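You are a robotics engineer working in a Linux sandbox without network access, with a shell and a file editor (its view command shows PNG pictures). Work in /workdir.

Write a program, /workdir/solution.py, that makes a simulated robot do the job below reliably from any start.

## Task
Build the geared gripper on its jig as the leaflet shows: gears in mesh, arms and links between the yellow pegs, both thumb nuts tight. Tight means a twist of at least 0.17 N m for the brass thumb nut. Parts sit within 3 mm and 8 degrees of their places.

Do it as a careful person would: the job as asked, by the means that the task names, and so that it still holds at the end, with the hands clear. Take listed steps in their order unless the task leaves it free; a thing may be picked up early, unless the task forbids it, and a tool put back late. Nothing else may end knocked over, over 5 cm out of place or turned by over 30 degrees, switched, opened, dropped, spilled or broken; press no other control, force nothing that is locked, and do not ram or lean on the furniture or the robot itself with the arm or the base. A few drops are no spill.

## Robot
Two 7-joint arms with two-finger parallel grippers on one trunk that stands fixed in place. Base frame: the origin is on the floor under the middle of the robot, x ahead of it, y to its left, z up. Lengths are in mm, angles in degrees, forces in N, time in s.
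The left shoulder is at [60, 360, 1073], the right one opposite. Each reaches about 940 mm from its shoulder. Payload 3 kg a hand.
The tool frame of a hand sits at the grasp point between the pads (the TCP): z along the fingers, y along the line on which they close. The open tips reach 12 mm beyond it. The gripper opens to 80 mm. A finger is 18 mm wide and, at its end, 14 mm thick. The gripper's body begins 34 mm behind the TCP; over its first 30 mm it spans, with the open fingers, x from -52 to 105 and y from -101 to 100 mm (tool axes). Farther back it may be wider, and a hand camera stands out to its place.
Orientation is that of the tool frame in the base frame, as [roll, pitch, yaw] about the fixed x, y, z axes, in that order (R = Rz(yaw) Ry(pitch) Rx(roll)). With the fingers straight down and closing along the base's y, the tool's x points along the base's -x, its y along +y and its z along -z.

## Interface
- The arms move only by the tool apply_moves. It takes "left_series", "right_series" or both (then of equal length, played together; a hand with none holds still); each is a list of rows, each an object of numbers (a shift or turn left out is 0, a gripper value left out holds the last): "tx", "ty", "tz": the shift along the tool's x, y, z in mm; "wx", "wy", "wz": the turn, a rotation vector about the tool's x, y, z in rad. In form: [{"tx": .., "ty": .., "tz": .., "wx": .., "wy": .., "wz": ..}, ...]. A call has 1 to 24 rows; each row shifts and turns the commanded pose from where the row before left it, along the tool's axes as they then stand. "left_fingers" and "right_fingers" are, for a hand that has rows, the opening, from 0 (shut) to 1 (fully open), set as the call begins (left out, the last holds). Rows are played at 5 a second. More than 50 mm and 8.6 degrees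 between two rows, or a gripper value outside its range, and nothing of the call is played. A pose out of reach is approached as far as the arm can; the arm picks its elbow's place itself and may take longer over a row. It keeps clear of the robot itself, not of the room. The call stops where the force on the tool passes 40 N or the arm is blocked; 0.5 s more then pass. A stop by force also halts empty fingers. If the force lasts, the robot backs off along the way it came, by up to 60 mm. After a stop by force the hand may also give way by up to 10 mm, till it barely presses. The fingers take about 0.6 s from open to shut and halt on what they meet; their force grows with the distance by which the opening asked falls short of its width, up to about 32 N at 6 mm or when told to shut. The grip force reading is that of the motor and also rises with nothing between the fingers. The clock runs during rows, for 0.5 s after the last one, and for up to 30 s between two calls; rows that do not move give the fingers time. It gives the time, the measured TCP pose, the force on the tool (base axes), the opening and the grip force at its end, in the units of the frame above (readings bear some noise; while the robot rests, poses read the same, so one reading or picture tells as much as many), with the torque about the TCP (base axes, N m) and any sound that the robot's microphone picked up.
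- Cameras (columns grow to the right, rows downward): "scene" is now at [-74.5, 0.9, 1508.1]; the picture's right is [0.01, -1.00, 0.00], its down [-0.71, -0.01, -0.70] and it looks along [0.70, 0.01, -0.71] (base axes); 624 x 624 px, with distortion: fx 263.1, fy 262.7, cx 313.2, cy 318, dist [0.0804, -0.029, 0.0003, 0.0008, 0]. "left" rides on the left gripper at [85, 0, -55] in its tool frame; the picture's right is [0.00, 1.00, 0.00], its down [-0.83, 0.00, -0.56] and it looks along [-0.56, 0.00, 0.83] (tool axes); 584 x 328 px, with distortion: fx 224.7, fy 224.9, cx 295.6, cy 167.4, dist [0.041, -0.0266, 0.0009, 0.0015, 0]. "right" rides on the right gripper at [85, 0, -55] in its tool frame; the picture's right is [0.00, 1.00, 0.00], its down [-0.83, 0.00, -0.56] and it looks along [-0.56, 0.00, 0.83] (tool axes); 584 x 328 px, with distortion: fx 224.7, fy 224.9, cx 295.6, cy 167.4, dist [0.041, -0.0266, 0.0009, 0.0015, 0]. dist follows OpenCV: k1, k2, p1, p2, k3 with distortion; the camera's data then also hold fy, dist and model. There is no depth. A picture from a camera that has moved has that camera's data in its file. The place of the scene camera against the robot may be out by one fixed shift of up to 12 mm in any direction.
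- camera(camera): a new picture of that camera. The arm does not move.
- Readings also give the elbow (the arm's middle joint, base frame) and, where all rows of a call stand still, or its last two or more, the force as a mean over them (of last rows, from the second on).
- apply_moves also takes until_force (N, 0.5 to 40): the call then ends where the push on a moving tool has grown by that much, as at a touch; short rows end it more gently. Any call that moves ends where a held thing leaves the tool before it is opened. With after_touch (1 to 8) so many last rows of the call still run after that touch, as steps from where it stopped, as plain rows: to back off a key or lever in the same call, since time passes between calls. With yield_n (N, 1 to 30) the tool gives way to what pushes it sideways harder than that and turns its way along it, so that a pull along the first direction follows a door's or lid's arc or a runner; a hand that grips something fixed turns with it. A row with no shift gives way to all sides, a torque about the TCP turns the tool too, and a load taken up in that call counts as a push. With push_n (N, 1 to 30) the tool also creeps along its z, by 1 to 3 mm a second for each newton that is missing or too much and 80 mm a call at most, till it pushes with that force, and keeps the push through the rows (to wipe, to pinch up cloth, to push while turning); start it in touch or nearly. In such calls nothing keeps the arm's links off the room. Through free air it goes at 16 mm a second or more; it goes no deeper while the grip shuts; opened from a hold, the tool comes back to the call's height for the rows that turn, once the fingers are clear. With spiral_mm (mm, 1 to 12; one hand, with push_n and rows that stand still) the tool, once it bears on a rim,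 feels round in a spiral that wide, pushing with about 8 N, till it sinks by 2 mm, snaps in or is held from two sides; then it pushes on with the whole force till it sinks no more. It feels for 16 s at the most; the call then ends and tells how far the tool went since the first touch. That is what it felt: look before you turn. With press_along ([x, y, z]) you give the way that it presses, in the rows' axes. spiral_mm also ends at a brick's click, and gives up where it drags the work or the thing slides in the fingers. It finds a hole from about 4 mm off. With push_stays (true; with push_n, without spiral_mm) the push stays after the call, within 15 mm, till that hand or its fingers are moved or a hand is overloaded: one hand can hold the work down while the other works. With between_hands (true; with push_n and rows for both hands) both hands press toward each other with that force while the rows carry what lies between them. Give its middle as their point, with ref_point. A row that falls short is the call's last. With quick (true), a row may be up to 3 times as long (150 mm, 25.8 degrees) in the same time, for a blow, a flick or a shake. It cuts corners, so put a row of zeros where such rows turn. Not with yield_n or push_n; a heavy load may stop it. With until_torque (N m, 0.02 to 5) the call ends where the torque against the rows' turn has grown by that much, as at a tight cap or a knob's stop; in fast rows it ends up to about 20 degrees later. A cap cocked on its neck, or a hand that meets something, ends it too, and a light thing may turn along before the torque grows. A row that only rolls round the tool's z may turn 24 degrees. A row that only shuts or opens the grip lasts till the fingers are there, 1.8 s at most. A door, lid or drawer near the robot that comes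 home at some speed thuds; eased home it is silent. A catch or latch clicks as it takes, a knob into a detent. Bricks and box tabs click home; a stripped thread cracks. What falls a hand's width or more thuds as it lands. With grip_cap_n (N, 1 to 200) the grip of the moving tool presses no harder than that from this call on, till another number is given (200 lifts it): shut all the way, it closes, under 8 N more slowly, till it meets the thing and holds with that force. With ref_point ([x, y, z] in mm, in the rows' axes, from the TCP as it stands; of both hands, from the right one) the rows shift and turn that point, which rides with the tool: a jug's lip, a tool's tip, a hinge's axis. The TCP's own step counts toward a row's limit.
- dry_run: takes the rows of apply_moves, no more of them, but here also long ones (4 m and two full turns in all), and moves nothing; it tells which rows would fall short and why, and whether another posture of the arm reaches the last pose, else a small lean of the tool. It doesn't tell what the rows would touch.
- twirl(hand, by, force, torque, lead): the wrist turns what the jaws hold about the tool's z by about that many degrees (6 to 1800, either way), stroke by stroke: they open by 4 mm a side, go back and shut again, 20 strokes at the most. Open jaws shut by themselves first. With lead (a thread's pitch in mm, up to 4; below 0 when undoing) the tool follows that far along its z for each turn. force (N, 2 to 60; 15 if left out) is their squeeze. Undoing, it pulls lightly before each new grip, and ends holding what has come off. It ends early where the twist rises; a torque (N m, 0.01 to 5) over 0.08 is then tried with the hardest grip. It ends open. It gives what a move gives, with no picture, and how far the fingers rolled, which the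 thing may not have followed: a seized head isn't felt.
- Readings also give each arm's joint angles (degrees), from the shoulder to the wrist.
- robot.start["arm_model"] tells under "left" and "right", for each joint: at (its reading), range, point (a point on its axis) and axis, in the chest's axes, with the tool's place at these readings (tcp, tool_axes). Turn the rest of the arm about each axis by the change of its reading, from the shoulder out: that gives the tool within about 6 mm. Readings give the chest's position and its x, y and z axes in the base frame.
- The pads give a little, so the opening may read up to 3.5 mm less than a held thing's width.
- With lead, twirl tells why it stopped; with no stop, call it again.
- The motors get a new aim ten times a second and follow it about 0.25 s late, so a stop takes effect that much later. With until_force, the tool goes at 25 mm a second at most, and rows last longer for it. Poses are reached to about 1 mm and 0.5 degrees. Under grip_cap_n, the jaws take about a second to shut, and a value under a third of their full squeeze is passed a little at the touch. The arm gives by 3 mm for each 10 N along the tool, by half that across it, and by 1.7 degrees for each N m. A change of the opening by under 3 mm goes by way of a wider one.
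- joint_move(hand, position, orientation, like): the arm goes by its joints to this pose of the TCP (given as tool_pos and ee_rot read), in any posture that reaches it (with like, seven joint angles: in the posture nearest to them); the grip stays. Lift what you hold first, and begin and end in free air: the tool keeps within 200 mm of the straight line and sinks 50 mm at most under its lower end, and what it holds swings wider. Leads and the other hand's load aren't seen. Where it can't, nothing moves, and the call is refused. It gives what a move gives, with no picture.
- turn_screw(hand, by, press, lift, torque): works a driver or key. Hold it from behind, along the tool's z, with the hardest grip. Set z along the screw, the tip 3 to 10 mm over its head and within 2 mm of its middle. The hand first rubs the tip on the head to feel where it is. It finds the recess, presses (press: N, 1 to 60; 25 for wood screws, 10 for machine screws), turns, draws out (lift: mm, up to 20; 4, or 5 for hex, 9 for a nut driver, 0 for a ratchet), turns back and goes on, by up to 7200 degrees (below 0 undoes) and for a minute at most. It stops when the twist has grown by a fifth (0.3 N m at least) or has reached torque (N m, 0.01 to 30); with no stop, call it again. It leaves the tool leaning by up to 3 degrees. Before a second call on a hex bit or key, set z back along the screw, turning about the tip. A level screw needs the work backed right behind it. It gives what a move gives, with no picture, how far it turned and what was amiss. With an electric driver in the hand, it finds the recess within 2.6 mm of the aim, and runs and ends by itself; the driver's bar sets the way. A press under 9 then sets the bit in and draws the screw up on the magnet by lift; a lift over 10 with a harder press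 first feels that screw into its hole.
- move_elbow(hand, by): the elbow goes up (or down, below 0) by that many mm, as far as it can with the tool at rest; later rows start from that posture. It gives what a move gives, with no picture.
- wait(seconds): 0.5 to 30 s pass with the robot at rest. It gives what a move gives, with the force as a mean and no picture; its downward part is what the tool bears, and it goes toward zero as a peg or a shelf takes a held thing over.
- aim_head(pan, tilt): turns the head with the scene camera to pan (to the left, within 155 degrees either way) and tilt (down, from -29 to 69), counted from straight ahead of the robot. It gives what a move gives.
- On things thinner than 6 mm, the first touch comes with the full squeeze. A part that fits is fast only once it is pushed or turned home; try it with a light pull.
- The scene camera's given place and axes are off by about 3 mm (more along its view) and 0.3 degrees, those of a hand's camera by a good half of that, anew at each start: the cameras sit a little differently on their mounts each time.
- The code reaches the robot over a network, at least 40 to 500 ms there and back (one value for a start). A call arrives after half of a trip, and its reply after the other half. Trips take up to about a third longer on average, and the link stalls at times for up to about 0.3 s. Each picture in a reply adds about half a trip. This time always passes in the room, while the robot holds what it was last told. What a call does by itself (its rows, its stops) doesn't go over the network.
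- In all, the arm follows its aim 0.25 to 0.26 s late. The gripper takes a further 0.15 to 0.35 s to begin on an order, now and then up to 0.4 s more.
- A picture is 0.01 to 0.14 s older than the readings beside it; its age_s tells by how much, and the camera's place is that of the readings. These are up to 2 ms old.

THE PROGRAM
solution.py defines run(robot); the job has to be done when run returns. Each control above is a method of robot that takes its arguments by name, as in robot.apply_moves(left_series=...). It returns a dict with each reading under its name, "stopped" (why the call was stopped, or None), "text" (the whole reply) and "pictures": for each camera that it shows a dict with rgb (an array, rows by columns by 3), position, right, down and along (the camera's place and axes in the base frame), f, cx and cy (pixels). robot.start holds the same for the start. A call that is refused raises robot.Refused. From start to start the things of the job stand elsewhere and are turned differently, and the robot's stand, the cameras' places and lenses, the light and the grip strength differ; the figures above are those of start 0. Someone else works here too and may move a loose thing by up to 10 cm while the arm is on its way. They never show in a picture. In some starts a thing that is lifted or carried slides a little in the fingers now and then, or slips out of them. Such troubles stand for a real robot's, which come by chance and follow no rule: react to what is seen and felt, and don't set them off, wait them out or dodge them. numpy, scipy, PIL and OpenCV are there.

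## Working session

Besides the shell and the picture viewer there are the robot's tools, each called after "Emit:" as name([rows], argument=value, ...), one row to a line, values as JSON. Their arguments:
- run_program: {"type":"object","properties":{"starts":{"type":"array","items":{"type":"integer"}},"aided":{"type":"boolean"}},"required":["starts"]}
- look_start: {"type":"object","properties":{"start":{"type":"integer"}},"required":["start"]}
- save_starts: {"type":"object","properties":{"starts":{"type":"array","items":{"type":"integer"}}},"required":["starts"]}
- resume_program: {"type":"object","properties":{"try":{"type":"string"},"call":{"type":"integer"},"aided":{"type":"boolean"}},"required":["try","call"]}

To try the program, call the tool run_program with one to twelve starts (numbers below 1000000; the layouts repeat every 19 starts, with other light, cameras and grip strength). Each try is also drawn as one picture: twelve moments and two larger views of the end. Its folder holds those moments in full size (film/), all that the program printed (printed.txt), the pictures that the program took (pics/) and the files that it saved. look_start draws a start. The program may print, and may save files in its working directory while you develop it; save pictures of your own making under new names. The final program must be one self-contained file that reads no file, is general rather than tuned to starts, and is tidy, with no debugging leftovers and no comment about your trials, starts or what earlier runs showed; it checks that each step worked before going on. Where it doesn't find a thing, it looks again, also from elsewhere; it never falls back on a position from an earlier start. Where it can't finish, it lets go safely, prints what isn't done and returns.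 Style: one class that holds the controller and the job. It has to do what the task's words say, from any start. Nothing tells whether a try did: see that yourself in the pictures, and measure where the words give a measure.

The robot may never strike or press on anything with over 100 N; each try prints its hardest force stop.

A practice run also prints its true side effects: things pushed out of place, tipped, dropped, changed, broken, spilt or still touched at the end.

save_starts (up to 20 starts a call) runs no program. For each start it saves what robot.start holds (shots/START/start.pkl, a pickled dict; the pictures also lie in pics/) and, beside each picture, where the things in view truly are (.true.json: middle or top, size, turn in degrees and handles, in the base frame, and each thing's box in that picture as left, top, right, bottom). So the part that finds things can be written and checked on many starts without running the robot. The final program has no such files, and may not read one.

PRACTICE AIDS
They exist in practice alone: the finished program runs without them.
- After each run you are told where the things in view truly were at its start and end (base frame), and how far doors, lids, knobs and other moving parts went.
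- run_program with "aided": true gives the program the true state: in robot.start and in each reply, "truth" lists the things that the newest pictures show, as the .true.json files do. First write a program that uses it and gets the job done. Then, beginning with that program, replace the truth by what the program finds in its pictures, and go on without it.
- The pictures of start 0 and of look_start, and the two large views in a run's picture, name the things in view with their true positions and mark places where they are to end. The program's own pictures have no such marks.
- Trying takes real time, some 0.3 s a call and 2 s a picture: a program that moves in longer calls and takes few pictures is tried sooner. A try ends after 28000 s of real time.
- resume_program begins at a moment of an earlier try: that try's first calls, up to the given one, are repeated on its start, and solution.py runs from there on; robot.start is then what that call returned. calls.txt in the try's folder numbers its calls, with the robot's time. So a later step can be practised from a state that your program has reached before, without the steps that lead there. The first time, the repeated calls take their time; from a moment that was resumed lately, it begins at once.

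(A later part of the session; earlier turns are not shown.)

```bash
cd /workdir && cat src/c_space.py
```

```text
# ---------------------------------------------------------------- room for the hands

SIDES = {"left": 1, "right": -1}
TIP = 12.0
TOOL = np.diag([-1.0, 1, -1, 1])
CAMERA = frame(-85, 0, 55, yaw=90, roll=145.79)
# Boxes round the gripper's body, its camera and the wrist: x, y and z ranges in the hand's frame.
BODY = [(-20, 20, -101, 101, 34, 50), (-31, 31, -101, 101, 50, 105), (20, 52, -18, 18, 42, 80),
        (-110, -20, -22, 22, 48, 80), (-45, 45, -45, 45, 105, 170)]
# From roomy to tight: the gap between an open finger and the part, the margin round the hand, the cost.
ROOM = (6.0, 4.0, 0), (4.0, 2.5, 1), (3.0, 1.2, 3), (2.0, 0.5, 7)
# Where a hand looks over its side of the table: ahead of the jig, aside of it, above the table, turned outward.
LOOKOUTS = (-90, 110, 170, 0), (20, 130, 170, 0), (20, 270, 170, 0), (-90, 270, 170, 0), (-40, 470, 280, -30)
CELL, UNSEEN, LEAFLET_LEAN = 4, 200.0, 0.3


def shoulder(hand):
    return np.array([60.0, 360.0 * SIDES[hand], 1073.0])


def bearing(hand, pose):
    x, y, _ = pose[:3, 3] - shoulder(hand)
    return np.degrees(np.arctan2(y, x))


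def swing(hand, pose):
    """How far the last joint is from the middle of its range."""
    return wrap(heading(pose) - bearing(hand, pose) + 45 * SIDES[hand])


def in_reach(hand, pose):
    to_shoulder = shoulder(hand) - moved(pose, (0, 0, 207))
    along = to_shoulder @ pose[:3, 2]
    return np.hypot(along, norm(to_shoulder - along * pose[:3, 2]) - 88) < 712 and abs(swing(hand, pose)) < 152


def drawn_in(hand, pose):
    """The pose, drawn toward the shoulder until it is well within reach."""
    offset = pose[:2, 3] - shoulder(hand)[:2]
    return frame(*offset * min(0, 780 / norm(offset) - 1)) @ pose


def way(hand, start, end, pace, turn=8.0):
    """Poses from start to end, at most pace and turn apart, turning the way that the wrist can."""
    ends = np.array([[*pose[:3, 3], swing(hand, pose) + bearing(hand, pose) - 45 * SIDES[hand],
                      *Rotation.from_matrix(pose[:3, :3]).as_euler("xyz", degrees=True)[1::-1]]
                     for pose in (start, end)])
    change = ends[1] - ends[0]
    steps = int(np.ceil(max(norm(change[:3]) / pace, norm(change[3:]) / turn, 1)))
    return [frame(*values) for values in np.linspace(*ends, steps + 1)]


def row(start, end):
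    step = TOOL @ inv(start) @ end @ TOOL
    values = *step[:3, 3], *Rotation.from_matrix(step[:3, :3]).as_rotvec()
    return dict(zip(("tx", "ty", "tz", "wx", "wy", "wz"), map(float, values)))


def skin(limits, margin, below, spacing):
    """Points on the bottom and the sides of a box that is grown by the margins."""
    x0, x1, y0, y1, z0, z1 = limits
    ranges = (x0 - margin, x1 + margin), (y0 - margin, y1 + margin), (z0 - below, z1)
    grid = np.stack(np.meshgrid(*[np.linspace(a, b, int((b - a) / spacing) + 2) for a, b in ranges], indexing="ij"), -1)
    return np.vstack([face.reshape(-1, 3) for face in (grid[0], grid[-1], grid[:, 0], grid[:, -1], grid[:, :, 0])])


@lru_cache(maxsize=256)
def hand_points(width, opening, margin):
    """The skin of a hand whose fingers sweep from the opening to the width."""
    points = [skin(limits, margin + 2, 3, 9) for limits in BODY]
    for outer, low, high in FINGER:
        side = skin((-9, 9, width / 2 + margin, opening / 2 + outer, low, high), margin, 0.7, 3 if low < 0 else 6)
        points += [side, side * (1, -1, 1)]
    return np.vstack(points).astype(np.float32)


def clearance(relief, points):
    """How far the lowest of the points is above the relief."""
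    columns, rows = np.rint(points[:, :2] - relief.origin).astype(int).T
    heights = relief.heights[rows.clip(0, relief.heights.shape[0] - 1), columns.clip(0, relief.heights.shape[1] - 1)]
    return np.min(points[:, 2] - heights)


def stance(relief, hand, pose, width, most_lift=0.0, rooms=ROOM):
    """The cheapest way to open the hand at a pose, or up to most_lift above it; None if there is no room."""
    best = None
    for gap, margin, cost in rooms if in_reach(hand, pose) else ():
        if best is None or cost < best.cost:
            opening = min(width + 2 * gap, 80)
            lift = max(0.0, -clearance(relief, moved(pose, hand_points(width, opening, margin))))
            if lift <= most_lift and (best is None or cost + lift < best.cost):
                best = Record(cost=cost + lift, pose=raised(pose, lift), lift=lift, opening=opening)
    return best


def make_chart(jig):
    """A map of how high things may stand above the table; it starts out unseen."""
    x, y, z = jig.pose[:3, 3]
    ground = np.stack(np.meshgrid(x + np.arange(-340, 340, CELL), y + np.arange(-640, 640, CELL)), -1)
    return Record(ground=ground, table=z - JIG_HEIGHT, jig=moved(jig.pose, (125, 0, 0)),
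                  heights=np.full(ground.shape[:2], UNSEEN), covered=np.zeros(ground.shape[:2], bool))


def carve(chart, view, known):
    """Lowers the chart wherever the view looks through to the table, and notes what known things cover."""
    hidden = grown(outline_mask(view, view.occluders), 4)
    table = (~grown(~view.masks["lit table"], 1) & ~hidden).astype(np.uint8)
    _, labels, stats, _ = cv2.connectedComponentsWithStats(table)
    if not table.any() or stats[1:, 4].max() < 8000:
        return
    table = labels == stats[1:, 4].argmax() + 1
    covered = grown(outline_mask(view, known), 6) & ~hidden
    chart.covered |= sample(covered, project(view, at_height(chart.ground, chart.table))) > 0.5
    for height in (0, 5, *range(10, int(UNSEEN), 10)):
        pixels = project(view, at_height(chart.ground, chart.table + height))
        clear = sample(table | (covered & (height >= 40)), pixels) > 0.9
        chart.heights[clear & (chart.heights > height)] = height


def make_relief(chart, things):
    """The chart at 1 mm, with the air before the table, the leaning leaflet and the known things."""
    heights, (x, y) = chart.heights.copy(), np.moveaxis(chart.ground, -1, 0)
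    bare = heights == 0
    if bare.any():
        top = cv2.fillConvexPoly(np.zeros(bare.shape, np.uint8), cv2.convexHull(np.argwhere(bare)[:, ::-1].astype(np.int32)), 1)
        heights[(top > 0) & chart.covered] = 0
        fronts = np.where(bare, x, np.inf).min(1, keepdims=True)
        front = np.median(fronts[np.isfinite(fronts)])
        heights[x < np.where(fronts < front + 50, fronts, front - 60)] = 0
    blocked = np.cumsum((heights > 20) & (x > chart.jig[0] - 20), 1) > 0
    feet = np.where(bare & ~blocked, x, chart.jig[0]).max(1)
    aside = y[:, 0] - chart.jig[1]
    foot = np.percentile(feet[np.abs(aside) < 180], 70)
    heights = cv2.dilate(heights, np.ones((3, 3)))
    for side in (side * aside for side in (1, -1)):
        edge = side[(feet > foot + 30) & (side > 150)].min(initial=250)
        behind = ((0 <= side) & (side < edge + CELL))[:, None] & (x >= foot - 2 * CELL)
        heights[behind] = np.maximum(x[behind] - foot + CELL, 0) / LEAFLET_LEAN
    heights = cv2.resize(heights + chart.table, None, fx=CELL, fy=CELL, interpolation=cv2.INTER_NEAREST)
    origin = chart.ground[0, 0] - (CELL - 1) / 2
    tops = paint(things, lambda points: points[..., :2] - origin, heights.shape, lambda _, __, height: height)
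    return Record(origin=origin, heights=np.maximum(heights, tops))


def grasps(x, y, yaw, width, cost=0.0, tips=2.5, flip_cost=None):
    """Hand poses in a part's frame for one place on it: upright or leaning, and perhaps turned round."""
    return [Record(pose=frame(x, y, tips + 6 * abs(np.sin(np.radians(pitch))), yaw + flip, pitch) @ frame(z=TIP),
                   width=width, upright=pitch == 0, cost=cost + extra + abs(pitch) / 3)
            for flip, extra in [(0, 0)] + [(180, flip_cost)] * (flip_cost is not None)
            for pitch in (0, -10, 10, -20, 20)]


def jaw_grasps(side):
    slant = -18.05 * side
    return sum([grasps(*polar(along, slant), slant, 15.2, cost, flip_cost=2) for along, cost in ((17.75, 0), (9, 2), (27, 2))]
               + [grasps(72, -27.7 * side, yaw, width, FETCH, 11, 0) for yaw, width in ((0, 13.0), (90, 21.8))], [])


# A grasp of this cost serves to fetch a part, but not to mount it.
FETCH = 20
GRASPS = {
    "gear arm": sum([grasps(along, 0, 0, 13.2, cost, flip_cost=FETCH) for along, cost in ((33, 0), (42, 2))]
                    + [grasps(0, 0, yaw, 45.0, FETCH, flip_cost=0) for yaw in (-37.5, -7.5, 22.5)], []),
    "link": sum([grasps(along, 0, 0, 13.4, cost, flip_cost=FETCH) for along, cost in ((41, 0), (44, 1))]
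                + [grasps(along, 0, 0, 13.4, FETCH, flip_cost=0) for along in (3, 22)], []),
    "pinion": grasps(0, 0, 22.5, 11.1, tips=13),
    "left jaw": jaw_grasps(1),
    "right jaw": jaw_grasps(-1),
    "cover": sum([grasps(x, 0, 0, 59.2, cost, flip_cost=2) for x, cost in ((-10, 0), (5, 1), (-22, 2))]
                 + [grasps(x, 0, 0, 59.2, FETCH, flip_cost=0) for x in (-36, 20, 34)], []),
    "nut": grasps(0, 0, 0, 25.0, tips=7.5),
}


def alike(kind, pose):
    """The poses in which a part is the same as in this one."""
    return [pose @ frame(yaw=turn) for turn in range(0, 360, max(SYMMETRY.get(kind, 360), 15))]


def best_stance(relief, hand, kind, pose, grasp, most_lift=0.0):
    """The cheapest stance for a grasp on a part at this pose, with the wrist not far from its middle."""
    options = [stance(relief, hand, twin @ grasp.pose, grasp.width, most_lift) for twin in alike(kind, pose)]
    return min(filter(None, options), default=None,
               key=lambda option: option.cost + abs(wrap(heading(option.pose) - bearing(hand, option.pose))) / 100)
```

```bash
cd /workdir && sed -n 1,420p src/d_job.py
```

```text
# ---------------------------------------------------------------- the job


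def seat(kind, place, z=0.0, yaw=0.0, entry=18.3, wiggle=0.6):
    """A part's place in the jig's frame; entry is how far above it the part first meets a pin."""
    return Record(kind=kind, pose=frame(*place, z, yaw), entry=entry, wiggle=wiggle)


# In the order of the leaflet.
SEATS = {
    "left gear arm": seat("gear arm", GEAR_PIN, yaw=ARM_ANGLE),
    "right gear arm": seat("gear arm", np.multiply(GEAR_PIN, (1, -1)), yaw=-ARM_ANGLE, wiggle=1.5),
    "pinion": seat("pinion", PINION_PIN, entry=14, wiggle=3),
    "left link": seat("link", LINK_PIN, yaw=ARM_ANGLE),
    "right link": seat("link", np.multiply(LINK_PIN, (1, -1)), yaw=-ARM_ANGLE),
    "left jaw": seat("left jaw", polar(ARM, ARM_ANGLE) + GEAR_PIN, THICKNESS, entry=12),
    "right jaw": seat("right jaw", (polar(ARM, ARM_ANGLE) + GEAR_PIN) * (1, -1), THICKNESS, entry=12),
    "cover": seat("cover", (0, 0), COVER_SEAT, entry=17.7),
    "front nut": seat("nut", STUDS[0], COVER_SEAT + THICKNESS, entry=9.2),
    "rear nut": seat("nut", STUDS[1], COVER_SEAT + THICKNESS, entry=9.2),
}
OPEN, HOVER, MOST_DROP = 80.0, 55.0, 3.6
TIGHT, PITCH, THREAD = 0.24, 1.0, 6.2
# Where a part is tried that does not slip over its pins: shift, its direction, and share of the wiggle.
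PROBES = [(0, 0, 0)] * 2 + [(0.6, 150 * k, (1, 0, -1)[k % 3]) for k in range(6)] \
    + [(1.1, 30 + 150 * k, (0, 1, -1)[k % 3]) for k in range(7)]
# A held part can slide only between the pads.
SLIDE = 10, 0, 5, 0, 15, 0


class Builder:
    """Works with one hand at a time while the other is parked. A setback raises RuntimeError."""

    def __init__(self, robot):
        self.robot, self.state = robot, robot.start
        self.hand = "right"
        self.correction = {hand: np.eye(4) for hand in SIDES}
        self.bias = {hand: (camera_pose(robot.start["pictures"][hand]) @ inv(CAMERA))[:3, 3] - self.read("tool_pos", hand)
                     for hand in SIDES}
        self.aim, self.readings = self.pose(), 1
        self.jig = self.chart = self.held = None
        self.loose, self.mounted, self.done = [], {}, []

    # ------------------------------------------------------------ moving

    def read(self, name, hand=None):
        return np.array(self.state[f"{hand or self.hand}_{name}"], float)

    def pose(self):
        return frame(*self.read("tool_pos") + self.bias[self.hand], *self.read("ee_rot")[::-1]) @ TOOL

    def play(self, rows, opening=None, **options):
        """Plays rows; tells whether they ran to their end."""
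        if opening is not None:
            options[self.hand + "_fingers"] = min(opening / OPEN, 1.0)
        for first in range(0, len(rows), 24):
            self.state = self.robot.apply_moves(**{self.hand + "_series": rows[first:first + 24]}, **options)
            if self.held and self.read("gripper_width") < self.held.width - 4:
                kind, self.held, self.aim = self.held.kind, None, self.pose()
                raise RuntimeError(f"the {kind} slipped out of the fingers")
            if self.state["stopped"]:
                return False
        return True

    def follow(self, poses, rest=0, **options):
        """Moves through poses. The joints stick, so after short moves the aim is known as a mean of readings."""
        ended = self.play([row(start, end) for start, end in zip(poses, poses[1:])] + [{}] * rest, **options)
        reached = self.pose()
        asked = poses[-1] if ended else min(poses, key=lambda pose: norm((pose - reached)[:3, 3]))
        steady = (ended or "until_force" in options) and near(poses[0], asked, 25, 5) and near(asked, reached, 3, 2)
        self.readings = min(self.readings + 1, 8) if steady else 1
        self.aim = between(asked, reached, 1 / self.readings)
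        return ended

    def go(self, target, rest=0, **options):
        """Moves straight through free air."""
        for _ in range(3):
            if not self.follow(way(self.hand, self.aim, target, 25 if self.held else 45), rest, **options):
                self.play([{}])
                raise RuntimeError(f"the {self.hand} hand was stopped: {self.state['stopped']}")
            if near(self.pose(), target, 5, 3):
                return
        raise RuntimeError(f"the {self.hand} hand falls short of {target[:3, 3].round()}")

    def travel(self, target, **options):
        """Goes up, across by the shortest way that is clear, and down."""
        start, relief = self.pose(), self.relief()
        lowest = max(start[2, 3], target[2, 3], self.chart.table + 65)
        detours = sorted(product((0, 20, 50, 100, 170), (0, 40, 80, 130)), key=sum)
        for margin, (lift, back) in [*product((5.0, 0.5), detours), (None, (max(0, self.chart.table + 240 - lowest), 80))]:
            ends = [raised(pose, lowest + lift - pose[2, 3]) for pose in (start, target)]
            route = [ends[0], frame(-back) @ ends[0], frame(-back) @ ends[1], ends[1]]
            if margin is None or self.is_clear(relief, route, margin):
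                break
        for stop, following in zip(route, [*route[1:], target]):
            if not near(stop, self.pose(), 3, 2) and not near(stop, following, 3, 2):
                self.go(stop)
        self.go(target, rest=2, **options)

    def is_clear(self, relief, route, margin):
        points = hand_points(0, round(float(self.read("gripper_width"))), margin)
        load = corners(thing(self.held.kind, self.held.offset)) if self.held else np.zeros((1, 3))
        return all(clearance(relief, moved(pose, points)) > margin and clearance(relief, moved(pose, load)) > margin
                   for start, end in zip(route, route[1:]) for pose in way(self.hand, start, end, 12))

    def lower(self, target, pace, force):
        """Moves gently, until it meets this force; tells whether it got there."""
        return self.follow(way(self.hand, self.aim, target, pace), until_force=force)

    def settle(self, target, pace):
        """Comes down on the target in stages, which steady the aim."""
        start = self.aim
        return all(self.lower(between(start, target, share), pace, 6) for share in (0.4, 0.7, 0.88, 1))

    def release(self, opening):
        self.held = None
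        self.play([{}], opening=opening)

    def park(self):
        rest = frame(420, 470 * SIDES[self.hand], max(1000, self.chart.table + 260 if self.chart else 0))
        (self.travel if self.chart else self.go)(rest, opening=OPEN)
        self.state = self.robot.move_elbow(hand=self.hand, by=150)

    def use(self, hand):
        if hand != self.hand:
            self.park()
            self.hand = hand
            self.aim, self.readings = self.pose(), 1

    # ------------------------------------------------------------ seeing

    def assembly(self, without=None):
        return [self.jig] + [thing(SEATS[name].kind, self.jig.pose @ pose)
                             for name, pose in self.mounted.items() if name != without]

    def relief(self, without=()):
        return make_relief(self.chart, self.assembly() + [part for part in self.loose if id(part) not in map(id, without)])

    def look(self):
        picture = self.robot.camera(camera=self.hand)["pictures"][self.hand]
        camera = camera_pose(picture)
        hand = camera @ inv(CAMERA)
        view = make_view(picture, camera @ self.correction[self.hand],
                         [Record(shape=fingers(self.read("gripper_width")), pose=hand)])
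        view.hand = hand
        return view

    def load(self, view):
        return [thing(self.held.kind, view.hand @ self.held.offset)] if self.held else []

    def find_jig(self):
        start = self.pose()
        for y in (None, 0, -200, 200, 400):
            if y is not None:
                self.go(frame(560, y, start[2, 3]), rest=2)
            self.jig = spot_jig(self.look())
            if self.jig:
                return
        raise RuntimeError("the jig is not to be seen")

    def locate_jig(self, view, freedom=FLAT, without=None):
        """Follows the jig, which is not fixed to the table; a part that is not yet seated is left out."""
        things, others = self.assembly(without), self.load(view)
        if without:
            others += [thing(SEATS[without].kind, raised(self.seat(without), lift)) for lift in (0, 3, 6)]
        pose, quality = fit([view], things, others, freedom)
        if quality < SURE["jig"]:
            guesses = search(view, things, self.jig.pose[2, 3], middle(self.jig), 120)
            pose, quality = max((fit([view], carried(things, guess), others, freedom, spans=(9, 5, 3, 2))
                                 for guess, _ in guesses), key=lambda result: result[1])
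        if quality < SURE["jig"]:
            raise RuntimeError("the jig is not where it was")
        self.jig = thing("jig", pose)

    def feel_height(self):
        """Touches a bare spot of the jig's plate with the shut fingers."""
        for height in (130, 90):
            self.go(drawn_in(self.hand, raised(self.jig.pose, height)), rest=2)
            self.locate_jig(self.look(), (30, 30, 30, 30, 0, 0))
        spot = self.jig.pose @ frame(-20, 48 * SIDES[self.hand], TIP + 35)
        self.go(spot, opening=0)
        if self.lower(raised(spot, -60), 2, 3):
            raise RuntimeError("the fingers do not meet the jig")
        self.jig.pose[2, 3] = self.pose()[2, 3] - TIP
        self.go(raised(self.aim, 70))
        self.chart = make_chart(self.jig)

    def calibrate(self):
        """Finds how the hand's camera sits on its mount, from several views of the jig."""
        facing = bearing(self.hand, self.jig.pose)
        x, y, z = self.jig.pose[:3, 3]
        stations = [frame(x, y, z + height, facing + turn) @ frame(-back)
                    for turn, height, back in ((0, 150, 30), (-55, 92, 10), (0, 62, 0), (55, 92, 10))]
        views, poses = [], []
        for station in stations + [frame(x - 55, y + 110 * SIDES[self.hand], z + 150)]:
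            self.go(drawn_in(self.hand, station), rest=2, opening=OPEN)
            views.append(self.look())
            self.locate_jig(views[-1], (30, 30, 10, 30, 0, 0))
            poses.append(self.jig.pose.copy())
            self.jig.pose[2, 3] = z
        self.correction[self.hand], self.jig.pose, quality = adjust_camera(views, poses, self.jig.pose)
        if quality < 0.6:
            self.correction[self.hand] = np.eye(4)
            raise RuntimeError("the views of the jig do not agree")
        for view in views:
            carve(self.chart, view, [self.jig])

    def scan(self, anew=None):
        """Brings the list of loose parts and the chart up to date with what the hand sees."""
        view = self.look()
        view.occluders += self.load(view)
        fixed, known, doubtful = self.assembly(), [], []
        for part in self.loose:
            others = fixed + [other for other in self.loose if other is not part]
            shown, coloured = in_sight(view, part, others)
            part.fresh = False
            if shown < 0.75 and part is not anew or norm(middle(part) - view.pose[:3, 3]) > 380:
                known.append(part)
                continue
            pose, quality = fit([view], [part], others)
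            if quality > SURE[part.kind] and part is not anew:
                part.pose = pose
                known.append(part)
            elif coloured > 0.45 and part is not anew:
                doubtful.append(part)
        found = detect(view, PARTS, self.chart.table, fixed + known)
        for part in found:
            part.fresh = norm(middle(part) - view.pose[:3, 3]) < 230
        self.loose = known + found + [part for part in doubtful
                                      if all(norm(middle(part) - middle(new)) > 25 for new in found)]
        carve(self.chart, view, fixed + self.loose)

    def survey(self, wanted=None, turn=0):
        """Looks over the hand's side of the table, until a part of the wanted kind is known."""
        side, (x, y, _) = SIDES[self.hand], middle(self.jig)
        for ahead, aside, height, yaw in LOOKOUTS:
            if any(part.kind == wanted for part in self.loose):
                return
            self.travel(drawn_in(self.hand, frame(x + ahead, y + side * aside, self.chart.table + height,
                                                  side * yaw + turn)), opening=OPEN)
            self.scan()

    def seek(self, kind):
        for turn in (0, 35, -35):
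            for hand in sorted(SIDES, key=lambda other: other != self.hand):
                if not any(part.kind == kind for part in self.loose):
                    self.use(hand)
                    self.survey(kind, turn)
        if not any(part.kind == kind for part in self.loose):
            raise RuntimeError(f"no {kind} is to be seen")

    # ------------------------------------------------------------ planning

    def seat(self, name):
        """Where a part is to go, as its mounted neighbours lie."""
        pose, mounted = SEATS[name].pose, self.mounted
        if name == "right gear arm":
            pose = pose @ frame(yaw=np.clip(ARM_ANGLE - heading(mounted["left gear arm"]), -0.7, 0.7))
        elif name == "pinion":
            pose = pose @ frame(yaw=-1.5 * (heading(mounted["right gear arm"]) + ARM_ANGLE))
        elif name.endswith("link"):
            pose = frame(*pose[:3, 3], heading(mounted[name.replace("link", "gear arm")]))
        elif name.endswith("jaw"):
            side = name.split()[0]
            first, second = (complex(*moved(mounted[f"{side} {part}"], (ARM, 0, 0))[:2]) for part in ("gear arm", "link"))
            span = complex(JAW_SPAN[0], JAW_SPAN[1] * SIDES[side])
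            centre = (first + second) / 2
            pose = (frame(centre.real, centre.imag, THICKNESS, np.angle((second - first) / span, deg=True))
                    @ frame(-span.real / 2, -span.imag / 2))
        return self.jig.pose @ pose

    def holds(self, relief, kind, pose, most_lift=0.0, mounting=False):
        """All the ways to have a hand on a part at this pose, cheapest first."""
        found = []
        for hand, grasp in product(SIDES, GRASPS[kind]):
            if not mounting or grasp.cost < FETCH and (grasp.upright or kind != "nut"):
                option = best_stance(relief, hand, kind, pose, grasp, most_lift)
                found += [Record(hand=hand, grasp=grasp, stance=option, cost=option.cost + grasp.cost)] if option else []
        return sorted(found, key=lambda hold: hold.cost)

    def takes(self, part, without=()):
        found = self.holds(self.relief([part, *without]), part.kind, part.pose)
        for take in found:
            take.part, take.onward = part, None
            away = norm((take.stance.pose - self.pose())[:2, 3]) / 100 + abs(wrap(heading(take.stance.pose) - heading(self.pose()))) / 30
            take.cost += 1.5 if take.hand != self.hand else min(away, 1.0)
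        return found

    def plan(self, name):
        """The part to take next and how; one that can't go straight to its seat is first laid elsewhere."""
        kind = SEATS[name].kind
        self.seek(kind)
        parts = [part for part in self.loose if part.kind == kind]
        mounts = self.holds(self.relief(), kind, self.seat(name), MOST_DROP, mounting=True)
        if not mounts:
            raise RuntimeError(f"no hand has room to mount the {name}")
        takes = sorted((take for part in parts for take in self.takes(part)), key=lambda take: take.cost)
        direct = [(take.cost + mount.stance.cost, take) for take, mount in product(takes, mounts)
                  if take.hand == mount.hand and take.grasp is mount.grasp]
        if direct:
            return min(direct, key=lambda option: option[0])[1]
        for take in takes[:8]:
            take.onward = mounts[:8]
            if self.free_spot(take.part, take.hand, take.grasp, take.onward):
                return take
        for part, other in product(parts, self.loose):
            if other is not part and norm(middle(other) - middle(part)) < 120 and self.takes(part, [other]):
                takes += sorted(self.takes(other), key=lambda take: take.cost)[:1]
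        if not takes:
            raise RuntimeError(f"no hand has room to take the {kind}")
        takes[0].onward = []
        return takes[0]

    def free_spot(self, part, hand, grasp, onward):
        """A stance that lays a part on the bare table, such that one of the onward holds can take it."""
        relief, best = self.relief([part]), None
        bare = ndimage.binary_erosion(self.chart.heights == 0, iterations=3)
        room = ndimage.distance_transform_edt(relief.heights[::CELL, ::CELL] < self.chart.table + 1) * CELL
        spots = self.chart.ground[::6, ::6][(bare & (room > 20))[::6, ::6]]
        origin = self.chart.ground[0, 0]
        home = thing(part.kind, frame())
        for spot in sorted(spots, key=lambda spot: norm(spot - moved(self.jig.pose, (-60, 0, 0))[:2]))[:120]:
            for yaw in sorted(range(0, SYMMETRY.get(part.kind, 360), 30), key=lambda yaw: abs(wrap(yaw))):
                pose = frame(*spot, self.chart.table, yaw) @ frame(*-middle(home)[:2])
                columns, rows = np.rint((moved(pose, corners(home))[:, :2] - origin) / CELL).astype(int).T
                if not bare[rows, columns].all() or room[rows, columns].min() < 12:
                    continue
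                down = best_stance(relief, hand, part.kind, pose, grasp, 0.5)
                ups = [(best_stance(relief, hold.hand, part.kind, pose, hold.grasp), hold) for hold in onward if down]
                costs = [up.cost + hold.cost - onward[0].cost for up, hold in ups if up] if onward else [0]
                if down and costs and (best is None or down.cost + min(costs) < best.cost):
                    best = Record(cost=down.cost + min(costs), pose=down.pose, opening=down.opening)
                    if best.cost < 1:
                        return best
        return best

    # ------------------------------------------------------------ handling parts

    def pick(self, name):
        """Takes the next part for this seat, after a last look from right above it."""
        for looks in range(9):
            take = self.plan(name)
            hover = raised(take.stance.pose, HOVER)
            if take.part.fresh and take.hand == self.hand and near(self.pose(), hover, 25, 25):
                break
            self.use(take.hand)
            self.travel(hover, opening=OPEN)
            self.scan(anew=take.part)
        else:
            raise RuntimeError(f"the {take.part.kind} does not stay in sight")
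        part, target = take.part, take.stance.pose
        part.fresh = False
        self.go(hover, opening=take.stance.opening, rest=2)
        if not self.settle(target, 4):
            raise RuntimeError(f"the fingers met something beside the {part.kind}")
        self.play([{}], opening=0)
        width = self.read("gripper_width")
        if not -3.5 < width - take.grasp.width < 1:
            self.release(take.stance.opening)
            raise RuntimeError(f"the fingers shut to {width} mm on the {part.kind}")
        self.loose = [other for other in self.loose if other is not part]
        self.held = Record(kind=part.kind, width=width, grasp=take.grasp)
        self.measure_hold(part, target)
        return take

    def measure_hold(self, part, target):
        """Notes how the part lies in the fingers while it is still level on the table."""
        view, held = self.look(), self.held
        shove = inv(target) @ view.hand
        pose = target @ frame(y=shove[1, 3], yaw=heading(shove)) @ inv(held.grasp.pose)
        pose = frame(*pose[:2, 3], part.pose[2, 3], heading(pose))
        others = self.assembly() + self.loose
        fitted, quality = fit([view], [thing(part.kind, pose)], others, (3, 1, 0, 0 if part.kind in SYMMETRY else 1, 0, 0))
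        pose = fitted if quality > SURE[part.kind] and near(fitted, pose, 3, 3) else pose
        held.offset = held.first = inv(view.hand) @ pose
        held.reference = inv(view.hand) @ fit([view], [thing(part.kind, pose)], others, SLIDE, view.hand)[0]

    def check_hold(self, view):
        """Follows the part if it has slid in the fingers."""
        held, others = self.held, self.assembly() + self.loose
        expected = held.offset @ inv(held.first) @ held.reference
        pose, quality = fit([view], [thing(held.kind, view.hand @ expected)], others, SLIDE, view.hand, (6, 3, 2))
        slid = inv(view.hand) @ pose @ inv(held.reference) @ held.first
        if quality > 0.7 * SURE[held.kind] and not near(slid, held.offset, 1.3, 2.5):
            held.offset = slid
        return quality

    def put_down(self, onward=()):
        """Lays the held part on a free spot of the table."""
        held = self.held
        for _ in range(3):
            grasp = Record(pose=inv(held.offset), width=held.grasp.width)
            spot = (self.free_spot(held, self.hand, grasp, onward) or self.free_spot(held, self.hand, grasp, ())
                    or self.free_spot(held, self.hand, held.grasp, ()))
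            if not spot:
                raise RuntimeError(f"there is no free spot for the {held.kind}")
            if near(self.pose(), raised(spot.pose, HOVER), 10, 10):
                break
            self.travel(raised(spot.pose, HOVER))
            self.scan()
        self.travel(raised(spot.pose, HOVER))
        if self.lower(raised(spot.pose, 8), 5, 5):
            self.lower(raised(spot.pose, 0.3), 1, 3)
        lying = self.pose() @ held.offset
        self.release(spot.opening)
        self.loose.append(thing(held.kind, frame(*lying[:2, 3], self.chart.table, heading(lying))))
        self.go(raised(self.aim, HOVER))

    def approach(self, name):
        """The stance that holds the part on its seat, or as little above it as the fingers allow."""
        grasp = Record(pose=inv(self.held.offset), width=self.held.grasp.width)
        if self.held.kind == "nut":
            start = self.strokes(name)[0]
            place = frame(*self.seat(name)[:3, 3], heading(start.pose) - heading(grasp.pose))
            return Record(pose=raised(place, THREAD) @ grasp.pose, opening=start.opening, lift=THREAD)
        found = best_stance(self.relief(), self.hand, self.held.kind, self.seat(name), grasp, MOST_DROP)
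        if not found:
            raise RuntimeError(f"there is no room to mount the {name} as it is held")
        return found
```

```bash
cd /workdir && sed -n '420,$p' src/d_job.py
```

```text
    def bring_over(self, name):
        """Holds the part just over its pins, by a close look at the jig and at the part."""
        for looks in range(5):
            target = self.approach(name)
            entry = raised(target.pose, SEATS[name].entry + 2 - target.lift)
            hover = raised(entry, 14)
            if looks and near(self.pose(), hover, 8, 6):
                break
            self.travel(hover)
            view = self.look()
            self.locate_jig(view)
            self.check_hold(view)
        else:
            raise RuntimeError(f"the place of the {name} does not hold still")
        self.go(hover)
        if not self.settle(entry, 2):
            raise RuntimeError(f"the {name} met something over its place")
        return target

    def insert(self, name):
        """Slips the held part over its pins, shifting it a little whenever it comes to rest on something."""
        target, offset = self.bring_over(name), self.held.offset
        for number, (shift, direction, share) in enumerate(PROBES):
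            aim = target.pose @ offset @ frame(*polar(shift, direction), yaw=share * SEATS[name].wiggle) @ inv(offset)
            if number:
                self.lower(raised(aim, self.aim[2, 3] - aim[2, 3] + 2), 2, 8)
            if self.lower(aim, 0.5, 2.5) or self.pose()[2, 3] < aim[2, 3] + 1.8:
                return target
        raise RuntimeError(f"the {name} does not go down")

    def mount(self, name):
        target = self.insert(name)
        lying = self.pose() @ self.held.offset
        self.release(target.opening)
        self.mounted[name] = inv(self.jig.pose) @ raised(lying, -target.lift)
        self.mounted[name] = frame(*self.mounted[name][:2, 3], SEATS[name].pose[2, 3], heading(self.mounted[name]))
        self.verify(name)

    def verify(self, name):
        self.go(raised(self.aim, 35))
        self.play([{}, {}], opening=OPEN)
        view = self.look()
        self.locate_jig(view)
        for other, pose in self.mounted.items():
            item = thing(SEATS[other].kind, self.jig.pose @ pose)
            pose, quality = fit([view], [item], self.assembly(other))
            good = quality > SURE[item.kind] and self.is_seated(other, pose)
            if good and (other == name or in_sight(view, item, self.assembly(other))[0] > 0.5):
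                self.mounted[other] = inv(self.jig.pose) @ pose
            elif other == name:
                raise RuntimeError(f"the {name} is not on its seat")

    def is_seated(self, name, pose):
        off = inv(self.seat(name)) @ pose
        kind = SEATS[name].kind
        return norm(off[:2, 3]) < 2.5 and abs(wrap(heading(off), SYMMETRY.get(kind, 360))) < 7

    # ------------------------------------------------------------ nuts

    def strokes(self, name):
        """The stances of the longest clockwise turn that the hand has room for on a nut, 10 degrees apart."""
        relief, grasp = make_relief(self.chart, self.assembly(name) + self.loose), GRASPS["nut"][0]
        place = self.seat(name)
        first = bearing(self.hand, place) - 45 * SIDES[self.hand] + 140
        options = [stance(relief, self.hand, frame(*place[:3, 3], first - turn) @ grasp.pose, grasp.width, MOST_DROP,
                          ROOM[2:3]) for turn in range(0, 281, 10)]
        longest = max((list(run) for free, run in groupby(options, bool) if free), key=len, default=[])
        if len(longest) < 7:
            raise RuntimeError(f"there is no room to turn the {name}")
        return longest

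    def turn(self, axis, angle, **options):
        """Turns the nut clockwise about the upright axis, following its thread; gives the angle turned."""
        start, hub = self.aim, frame(*axis)
        turns = np.linspace(0, angle, int(np.ceil(angle / 6)) + 1)
        self.follow([hub @ frame(z=-PITCH * turn / 360, yaw=-turn) @ inv(hub) @ start for turn in turns], **options)
        return swing(self.hand, start) - swing(self.hand, self.pose())

    def twist(self):
        readings = []
        for _ in range(3):
            readings.append(self.read("wrist_torque")[2])
            self.play([{}])
        return np.mean(readings)

    def tighten(self, axis):
        """Turns on in small steps for as long as the nut resists; gives the twist that it bears."""
        for step in range(10):
            self.turn(axis, 2)
            twist = self.twist()
            if twist >= TIGHT or step > 1 and twist < 0.05:
                break
        return twist

    def screw_on(self, name):
        """Sets the held nut on its stud and turns it down, stroke by stroke, until it is tight."""
        self.insert(name)
        axis, turned, tries = (self.aim @ self.held.offset)[:3, 3], 0.0, 0
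        self.held, self.mounted[name] = None, SEATS[name].pose
        self.lower(raised(self.aim, -1.5), 1, 10)
        while turned < 10 * 360 and tries < 5:
            strokes = self.strokes(name)
            room = swing(self.hand, self.aim) - swing(self.hand, strokes[-1].pose)
            turned += self.turn(axis, room - 20, until_torque=0.1)
            resists = bool(self.state["stopped"])
            twist = self.tighten(axis) if resists else 0
            tries += resists
            self.release(strokes[0].opening)
            if twist >= TIGHT:
                self.verify(name)
                print(f"{name}: tight with {twist:.2f} N m after {turned / 360:.1f} turns")
                return
            axis = self.regrip(name)
        raise RuntimeError(f"the {name} does not get tight")

    def regrip(self, name):
        """Swings the open hand back round the nut and grips it again; gives the stud's place."""
        strokes = self.strokes(name)
        back = swing(self.hand, strokes[0].pose) - swing(self.hand, self.aim)
        self.follow([self.aim @ frame(yaw=turn) for turn in np.linspace(0, back, int(back / 23) + 2)], rest=1)
        self.locate_jig(self.look(), without=name)
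        strokes = self.strokes(name)
        target = raised(strokes[0].pose, max(option.lift for option in strokes) - strokes[0].lift + 0.8)
        for _ in range(2):
            self.lower(target, 2, 8)
        self.play([{}], opening=0)
        if self.read("gripper_width") < GRASPS["nut"][0].width - 4:
            raise RuntimeError(f"the {name} is not on its stud")
        return self.aim[:3, 3]

    # ------------------------------------------------------------ the whole job

    def prepare(self):
        self.use("left")
        self.find_jig()
        self.feel_height()
        for hand in SIDES:
            if hand != self.hand:
                self.use(hand)
                self.travel(drawn_in(hand, raised(self.jig.pose, 150) @ frame(-30)))
            self.calibrate()
            self.survey()

    def place(self, name):
        for _ in range(5):
            take = self.pick(name)
            if take.onward is None:
                return (self.screw_on if SEATS[name].kind == "nut" else self.mount)(name)
            self.put_down(take.onward)
        raise RuntimeError(f"no grip on the {name} suits its seat")

    def let_go(self):
        """Gets the hand empty and up in free air."""
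        if not self.held:
            self.release(self.read("gripper_width") + 6)
        self.go(raised(self.aim, max(0, self.chart.table + 85 - self.aim[2, 3])))
        if self.held:
            self.put_down()

    def recover(self):
        self.let_go()
        self.go(raised(self.aim, 40), opening=OPEN, rest=2)
        self.scan()

    def build(self):
        self.prepare()
        for name in SEATS:
            for attempt in range(6):
                try:
                    if attempt:
                        self.recover()
                    self.place(name)
                    self.done.append(name)
                    break
                except RuntimeError as setback:
                    print(f"{name}: {setback}")
                    if name in self.mounted:
                        return
            else:
                return


def run(robot):
    builder = Builder(robot)
    try:
        builder.build()
    except (RuntimeError, robot.Refused) as failure:
        print("stopped:", failure)
    builder.let_go()
    builder.park()
    missing = [name for name in SEATS if name not in builder.done]
    print("not done: " + ", ".join(missing) if missing else "the gripper is built")
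```

```bash
cd /workdir && cat dev/pl.py && cat dev/load.py && cat dev/z_debug.py && cat dev/brief.sh && cat lay.py && ls shots runs
```

```text
from load import *
import json,copy
NAMES=('gear arm','straight link','left jaw','right jaw','drive pinion','cover plate','brass thumb nut')
def layout(i):
    th={}
    for c in ['scene','left','right']:
        for t in json.load(open(f'/workdir/shots/{i}/pics/000_{c}.true.json'))['things']: th[(t['name'],tuple(t['centre']))]=t
    T=list(th.values()); g=lambda n:[t['centre'] for t in T if t['name']==n]
    J=g('gripper jig')[0][:2] if g('gripper jig') else np.add(g('ink pad')[0][:2],(67,440))
    return np.array(J,float),[tpose(t) for t in T if t['name'] in NAMES]
B0=builder('015_start9'); J0=np.array([667.,40])
def make(J,parts):
    b=Builder.__new__(Builder); d=J-J0; b.chart=copy.deepcopy(B0.chart); b.chart.ground=b.chart.ground+d; b.chart.jig=b.chart.jig+(*d,0); b.chart.table=740.
    b.jig=thing('jig',frame(J[0]-35,J[1],757.8)); b.mounted={}; b.loose=parts; b.held=None; b.hand='right'; b.aim=frame(*J,900); b.pose=lambda:b.aim; b.seek=lambda k:None
    return b
def sim(b):
    out=[]
    for name in SEATS:
        if not any(p.kind==SEATS[name].kind for p in b.loose): b.mounted[name]=SEATS[name].pose; out.append('?'); continue
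        tag=''
        for k in range(5):
            t0=time.process_time()
            try: take=b.plan(name)
            except RuntimeError as e:
                P=[p for p in b.loose if p.kind==SEATS[name].kind]
                tag+=f'FAIL[{e} {[(middle(p)[:2].round().tolist(),round(heading(p.pose))) for p in P]}]'; b.loose.remove(P[0]); break
            dt=time.process_time()-t0
            if dt>8: tag+='(%.0fs)'%dt
            b.hand=take.hand; b.aim=take.stance.pose; b.loose=[p for p in b.loose if p is not take.part]
            tag+=take.hand[0]+'%.0f'%take.cost
            if take.onward is None:
                if take.part.kind=='nut': tag+='s%d'%len(b.strokes(name))
                break
            sp=b.free_spot(take.part,take.hand,take.grasp,take.onward) or b.free_spot(take.part,take.hand,take.grasp,())
            if not sp: tag+='NOSPOT'; break
            b.loose.append(thing(take.part.kind,sp.pose@inv(take.grasp.pose))); tag+='>'
        else: tag+='LOOP'
        b.mounted[name]=SEATS[name].pose; out.append(tag)
    return out
if __name__=='__main__':
    from multiprocessing import Pool
    def one(i):
        J,P=layout(i); return f'{i} {J} '+' '.join(sim(make(J,P)))
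    with Pool(2) as p:
        for r in p.imap(one,[int(a) for a in sys.argv[1:]] or range(19)): print(r,flush=True)
import pickle,glob,sys,time
src=''.join(open(f).read() for f in sorted(glob.glob('/workdir/src/[a-y]_*.py')))
open('/workdir/dev/main.py','w').write(src)
from main import *
import main
def campose(pic,cal=np.zeros(6)):
    T=np.eye(4); T[:3,:3]=Rotation.from_matrix(np.array([pic['right'],pic['down'],pic['along']]).T).as_matrix(); T[:3,3]=pic['position']; return T@frame(*cal)
MOUNT=np.eye(4); MOUNT[:3,:3]=Rotation.from_matrix(np.array([[0,1,0],[.827,0,.5622],[.5622,0,-.827]]).T).as_matrix(); MOUNT[:3,3]=(-85,0,55)
def mkview(s,cal=np.zeros(6)):
    w=s['read'][s['hand']+'_gripper_width']; H=campose(s['pic'])@inv(MOUNT)
    return make_view(s['pic'],campose(s['pic'],cal),[Record(shape=fingers(w),pose=H)])
def shots(run): return {s['tag']:s for s in pickle.load(open(f'/workdir/runs/{run}/shots.pkl','rb'))}
def tpose(t):
    n=t['name']; x,y,z=t['centre']; a=t.get('yaw',0)
    if n=='gear arm': return thing('gear arm',frame(x,y,740,a)@frame(-14.3))
    if n=='straight link': return thing('link',frame(x,y,740,a)@frame(-22.3))
    if n=='cover plate': return thing('cover',frame(x,y,740,a+90)@frame(.85))
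    if n=='brass thumb nut': return thing('nut',frame(x,y,740,a))
    if n=='drive pinion': return thing('pinion',frame(x,y,740,a))
    if n=='left jaw': return thing('left jaw',frame(x,y,740,a+90)@frame(-37.6,13.3))
    if n=='right jaw': return thing('right jaw',frame(x,y,740,a+90)@frame(-37.6,-13.3))
    if n=='gripper jig': return thing('jig',frame(x,y,757.8,a+90)@frame(-35))
def draw(view,things,sc=4,pad=14,others=(),size=None):
    P,E,N,n=trace(view,things,others,2)
    allp=np.vstack([moved(t.pose,at_height(s.outline,z)) for t in things for s in t.shape for z in (s.low,s.high)]); u=project(view,allp)
    x0,y0=np.clip(u.min(0)-pad,0,(570,315)).astype(int); x1,y1=np.clip(u.max(0)+pad,10,600).astype(int)
    im=cv2.resize(np.clip(view.rgb[y0:y1,x0:x1]*1.3,0,255).astype(np.uint8),None,fx=sc,fy=sc,interpolation=cv2.INTER_CUBIC)
    f=lambda p:np.round(((p-[x0,y0]+.5)*sc-.5)).astype(np.int32)
    for t in list(things)+view.occluders:
        for s in t.shape:
            for r in [s.slices[0][a:b,:2] for a,b in zip(s.ends,s.ends[1:])]: cv2.polylines(im,[f(project(view,moved(t.pose,at_height(r,s.high))))],True,(0,255,255),1)
            cv2.polylines(im,[f(project(view,moved(t.pose,at_height(s.outline,s.low))))],True,(0,90,255),1)
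    for e in f(E): cv2.circle(im,tuple(map(int,e)),1,(255,0,0),-1)
    return im[::-1,::-1]
def sheet(fn,ims,W=1560):
    rows=[[]];w=0
    for i in ims:
        i=i[:,:W]
        if w+i.shape[1]>W: rows.append([]); w=0
        rows[-1].append(i); w+=i.shape[1]
    out=[]
    for r in rows:
        h=max(i.shape[0] for i in r); r=np.hstack([np.pad(i,((0,h-i.shape[0]),(0,0),(0,0))) for i in r]); out.append(np.pad(r,((0,0),(0,W-r.shape[1]),(0,0))))
    cv2.imwrite(fn,np.vstack(out)[...,::-1])
np.set_printoptions(precision=2,suppress=True,linewidth=170)

def dbg(run):
    run=glob.glob(f'/workdir/runs/{run}*')[0] if '/' not in run else run
    D=pickle.load(open(run+'/dbg.pkl','rb')); out={}
    F=sorted([f for f in glob.glob(run+'/pics/*.png') if not f.split('/')[-1].startswith('000')],key=lambda f:int(f.split('/')[-1].split('_')[0]))
    for s,f in zip(D['shots'],F):
        s['file']=f; out[s['n']]=s
    return out
def dview(s):
    p=dict(s['pic']); p['rgb']=cv2.imread(s['file'])[...,::-1]; c=camera_pose(p); H=c@inv(CAMERA)
    v=make_view(p,c@s['cor'],[Record(shape=fingers(s['width']),pose=H)]); v.hand=H
    v.jig=thing('jig',s['jig']) if s['jig'] is not None else None
    v.mounted={n:thing(SEATS[n].kind,s['jig']@q) for n,q in s['mounted'].items()}; v.loose=[thing(*l) for l in s['loose']]
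    v.held=thing(s['held'][0],H@s['held'][1]) if s['held'] and s['held'][1] is not None else None
    return v
def full(v,sc=1.3): return cv2.resize(np.clip(v.rgb*1.2,0,255).astype(np.uint8)[::-1,::-1],None,fx=sc,fy=sc,interpolation=cv2.INTER_CUBIC)

def builder(run,n=None):
    run=glob.glob(f'/workdir/runs/{run}*')[0]
    D=pickle.load(open(run+'/dbg.pkl','rb')); s=[x for x in D['shots'] if n is None or x['n']<=n][-1]
    b=Builder.__new__(Builder); b.chart=Record(**D['chart']); b.hand=s['hand']; b.jig=thing('jig',s['jig']); b.mounted=dict(s['mounted'])
    b.loose=[thing(*l) for l in s['loose']]; b.held=None; b.done=[]; b.aim=camera_pose(s['pic'])@inv(CAMERA); b.pose=lambda:b.aim
    return b
def relief_img(b,sc=1):
    r=b.relief(); h=r.heights-b.chart.table
    im=cv2.applyColorMap((np.clip(h,0,200)**.5*18).astype(np.uint8),cv2.COLORMAP_TURBO)[...,::-1].copy()
    im=im.transpose(1,0,2)[::-1,::-1]
    return np.ascontiguousarray(im[60:560,150:1130])


# ======== development tracing ========
import traceback, time as _time, pickle as _pk
np.set_printoptions(precision=2, suppress=True, linewidth=200)
def _vec(p):
    return np.r_[p[:3, 3], Rotation.from_matrix(p[:3, :3]).as_euler('xyz', degrees=True)[::-1]].round(2).tolist()
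_B = [None]; _N = [0]; _FITLOG = [False]
def _log(*a): print(f"[{_B[0].state['time_s']:6.1f} #{_N[0]}]", *a)
def _wrap(name, before=None, after=None, fitlog=False):
    old = getattr(Builder, name)
    def new(self, *a, **k):
        _B[0] = self
        if before: before(self, *a, **k)
        keep = _FITLOG[0]; _FITLOG[0] = name if fitlog else False
        try: r = old(self, *a, **k)
        finally: _FITLOG[0] = keep
        if after: after(self, r, *a, **k)
        return r
    setattr(Builder, name, new)
_fit = fit
def fit(views, things, *a, **k):
    r = _fit(views, things, *a, **k)
    if _FITLOG[0]: _log('   fit', _FITLOG[0], things[0].kind, 'q %.2f' % r[1], _vec(inv(things[0].pose) @ r[0]))
    return r
def _truth(self, kind):
    n = {'link': 'straight link', 'pinion': 'drive pinion', 'cover': 'cover plate', 'nut': 'brass thumb nut', 'jig': 'gripper jig'}.get(kind, kind)
    return [(t['centre'], t['yaw'], t['tilt']) for t in getattr(self, 'truth', []) if t['name'] == n]
class _Spy:
    def __init__(s, r): s.r = r; s.start = r.start; s.Refused = r.Refused
    def __getattr__(s, n):
        def call(**k):
            _N[0] += 1; o = getattr(s.r, n)(**k)
            if n == 'camera':
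                if 'truth' in o: _B[0].truth = o['truth']
                b = _B[0]
                _SHOTS.append(dict(n=_N[0], hand=b.hand, pic={k: v for k, v in o['pictures'][b.hand].items() if k != 'rgb'}, truth=o.get('truth'), cor=b.correction[b.hand], width=float(b.read('gripper_width')),
                                   jig=None if b.jig is None else b.jig.pose.copy(), mounted=dict(b.mounted), loose=[(p.kind, p.pose) for p in b.loose], held=(b.held.kind, getattr(b.held, 'offset', None)) if b.held else None))
            else:
                h = _B[0].hand
                extra = [l for l in o['text'].split('\n') if l.strip() and not l.startswith(('left_', 'right_', 'chest', 'head', 'time', 'truth')) and 'allow a turn' not in l]
                if o['stopped'] or extra: _log('   reply', 'TOUCH' if 'as much as was asked' in str(o['stopped']) else 'TORQUE' if 'torque grew' in str(o['stopped']) else o['stopped'], [e[:160] for e in extra if e[:30] not in str(o['stopped']) and str(o['stopped'])[:30] not in e], o[h + '_tool_pos'], 'F', o[h + '_force'], 'T', o[h + '_wrist_torque'])
            return o
        return call
_SHOTS = []
_wrap('__init__')
_wrap('look')
_wrap('feel_height', after=lambda s, r: _log('jig', _vec(s.jig.pose)))
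_wrap('calibrate', after=lambda s, r: _log('cal', s.hand, _vec(s.correction[s.hand]), 'jig', _vec(s.jig.pose)))
_wrap('scan', after=lambda s, r, anew=None: _log('scan', s.hand, ' '.join(f"{p.kind}{'*' * int(p.fresh)}({middle(p)[0]:.0f},{middle(p)[1]:.0f},{heading(p.pose):.0f})" for p in s.loose)))
_wrap('plan', after=lambda s, r, name: _log('plan', name, r.part.kind, r.hand, 'grasp', _vec(r.grasp.pose), 'at', _vec(r.stance.pose), 'cost %.1f' % r.cost, 'open', r.stance.opening, 'direct' if r.onward is None else 'VIA TABLE'))
_wrap('measure_hold', after=lambda s, r, *a: _log('held', s.held.kind, s.held.width, _vec(s.held.offset), 'ref', _vec(s.held.reference)), fitlog=True)
_wrap('check_hold', after=lambda s, r, *a: _log('hold', 'SLID' if s.held.offset is not s.held.first else 'same', _vec(s.held.offset), _truth(s, s.held.kind)), fitlog=True)
_wrap('locate_jig', fitlog=True)
_wrap('bring_over', after=lambda s, r, name: _log('over', name, 'err', ((s.pose() @ s.held.offset)[:2, 3] - s.seat(name)[:2, 3]), 'lift %.1f' % r.lift, 'open', r.opening))
_wrap('release', before=lambda s, o: _log('release', _vec(s.pose()), 'F', s.read('force'), 'w', s.read('gripper_width')))
_wrap('verify', after=lambda s, r, name: _log('verified', name, _vec(inv(SEATS[name].pose) @ s.mounted[name])), fitlog=True)
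_wrap('twist', after=lambda s, r: _log('twist %.3f' % r))
_wrap('turn', after=lambda s, r, *a, **k: _log('turn %.0f' % r, 'z %.1f' % s.pose()[2, 3], 'F', s.read('force'), 'T', s.read('wrist_torque')))
_wrap('travel', after=lambda s, r, *a, **k: _log('   joints', s.hand, _vec(s.pose())[:4], s.read('joint angles').tolist(), 'elbow', s.read('elbow').round().tolist()))
_wrap('park', after=lambda s, r: _log('   parked', s.hand, s.read('joint angles').tolist(), s.read('tool_pos').tolist()))
_wrap('put_down', before=lambda s, *a: _log('put down'))
_wrap('recover', before=lambda s, *a: _log('RECOVER'))
_run = run
def run(robot):
    t0 = _time.process_time()
    try: _run(_Spy(robot))
    except Exception: traceback.print_exc(file=__import__('sys').stdout)
    b = _B[0]; _log('cpu', _time.process_time() - t0)
    _pk.dump(dict(shots=_SHOTS, chart=b.chart and vars(b.chart)), open('dbg.pkl', 'wb'))
_print = print; _LOGF = open('log.txt', 'w')
def print(*a, **k):
    _print(*a, file=_LOGF, flush=True)
    if not str(a[0]).startswith('['): _print(*a)
#!/bin/bash
# brief.sh run-folder [regex]
grep -v "fit \|scan \|joints\|parked" /workdir/runs/$1/log.txt | grep -E "${2:-.}" | cut -c1-${3:-170}
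import pickle,json
for i in range(19):
    th={}
    for c in ['scene','left','right']:
        for t in json.load(open(f'shots/{i}/pics/000_{c}.true.json'))['things']:
            th[(t['name'],tuple(t['centre']))]=t
    lf=[t for t in th.values() if t['name']=='ink pad']
    jg=[t for t in th.values() if t['name']=='gripper jig']
    j=jg[0]['centre'] if jg else ([lf[0]['centre'][0]+67,lf[0]['centre'][1]+440] if lf else [0,0])
    print(i,j,jg[0]['yaw'] if jg else None,end=' | ')
    for k,t in sorted(th.items()):
        if t['name'] in ('gear arm','straight link','left jaw','right jaw','drive pinion','cover plate','brass thumb nut'):
            print(t['name'].replace('brass thumb ','').replace('straight ','').replace('drive ','').replace(' plate','').replace('gear ','').replace('left ','L').replace('right ','R'),int(t['centre'][0]-j[0]),int(t['centre'][1]-j[1]),int(t['yaw']),end='; ')
    print()
runs:
002_start4
003_start0
004_start0
005_start0
006_start0
007_start0
008_start0
009_start10
009_start13
009_start17
009_start2
009_start4
009_start5
009_start6
009_start9
010_start0
011_start0
012_start0
013_start0
013_start2
014_start2
015_start2
015_start6
015_start9
016_start2

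shots:
0
1
10
11
12
13
14
15
16
17
18
2
3
4
5
6
7
8
9
```

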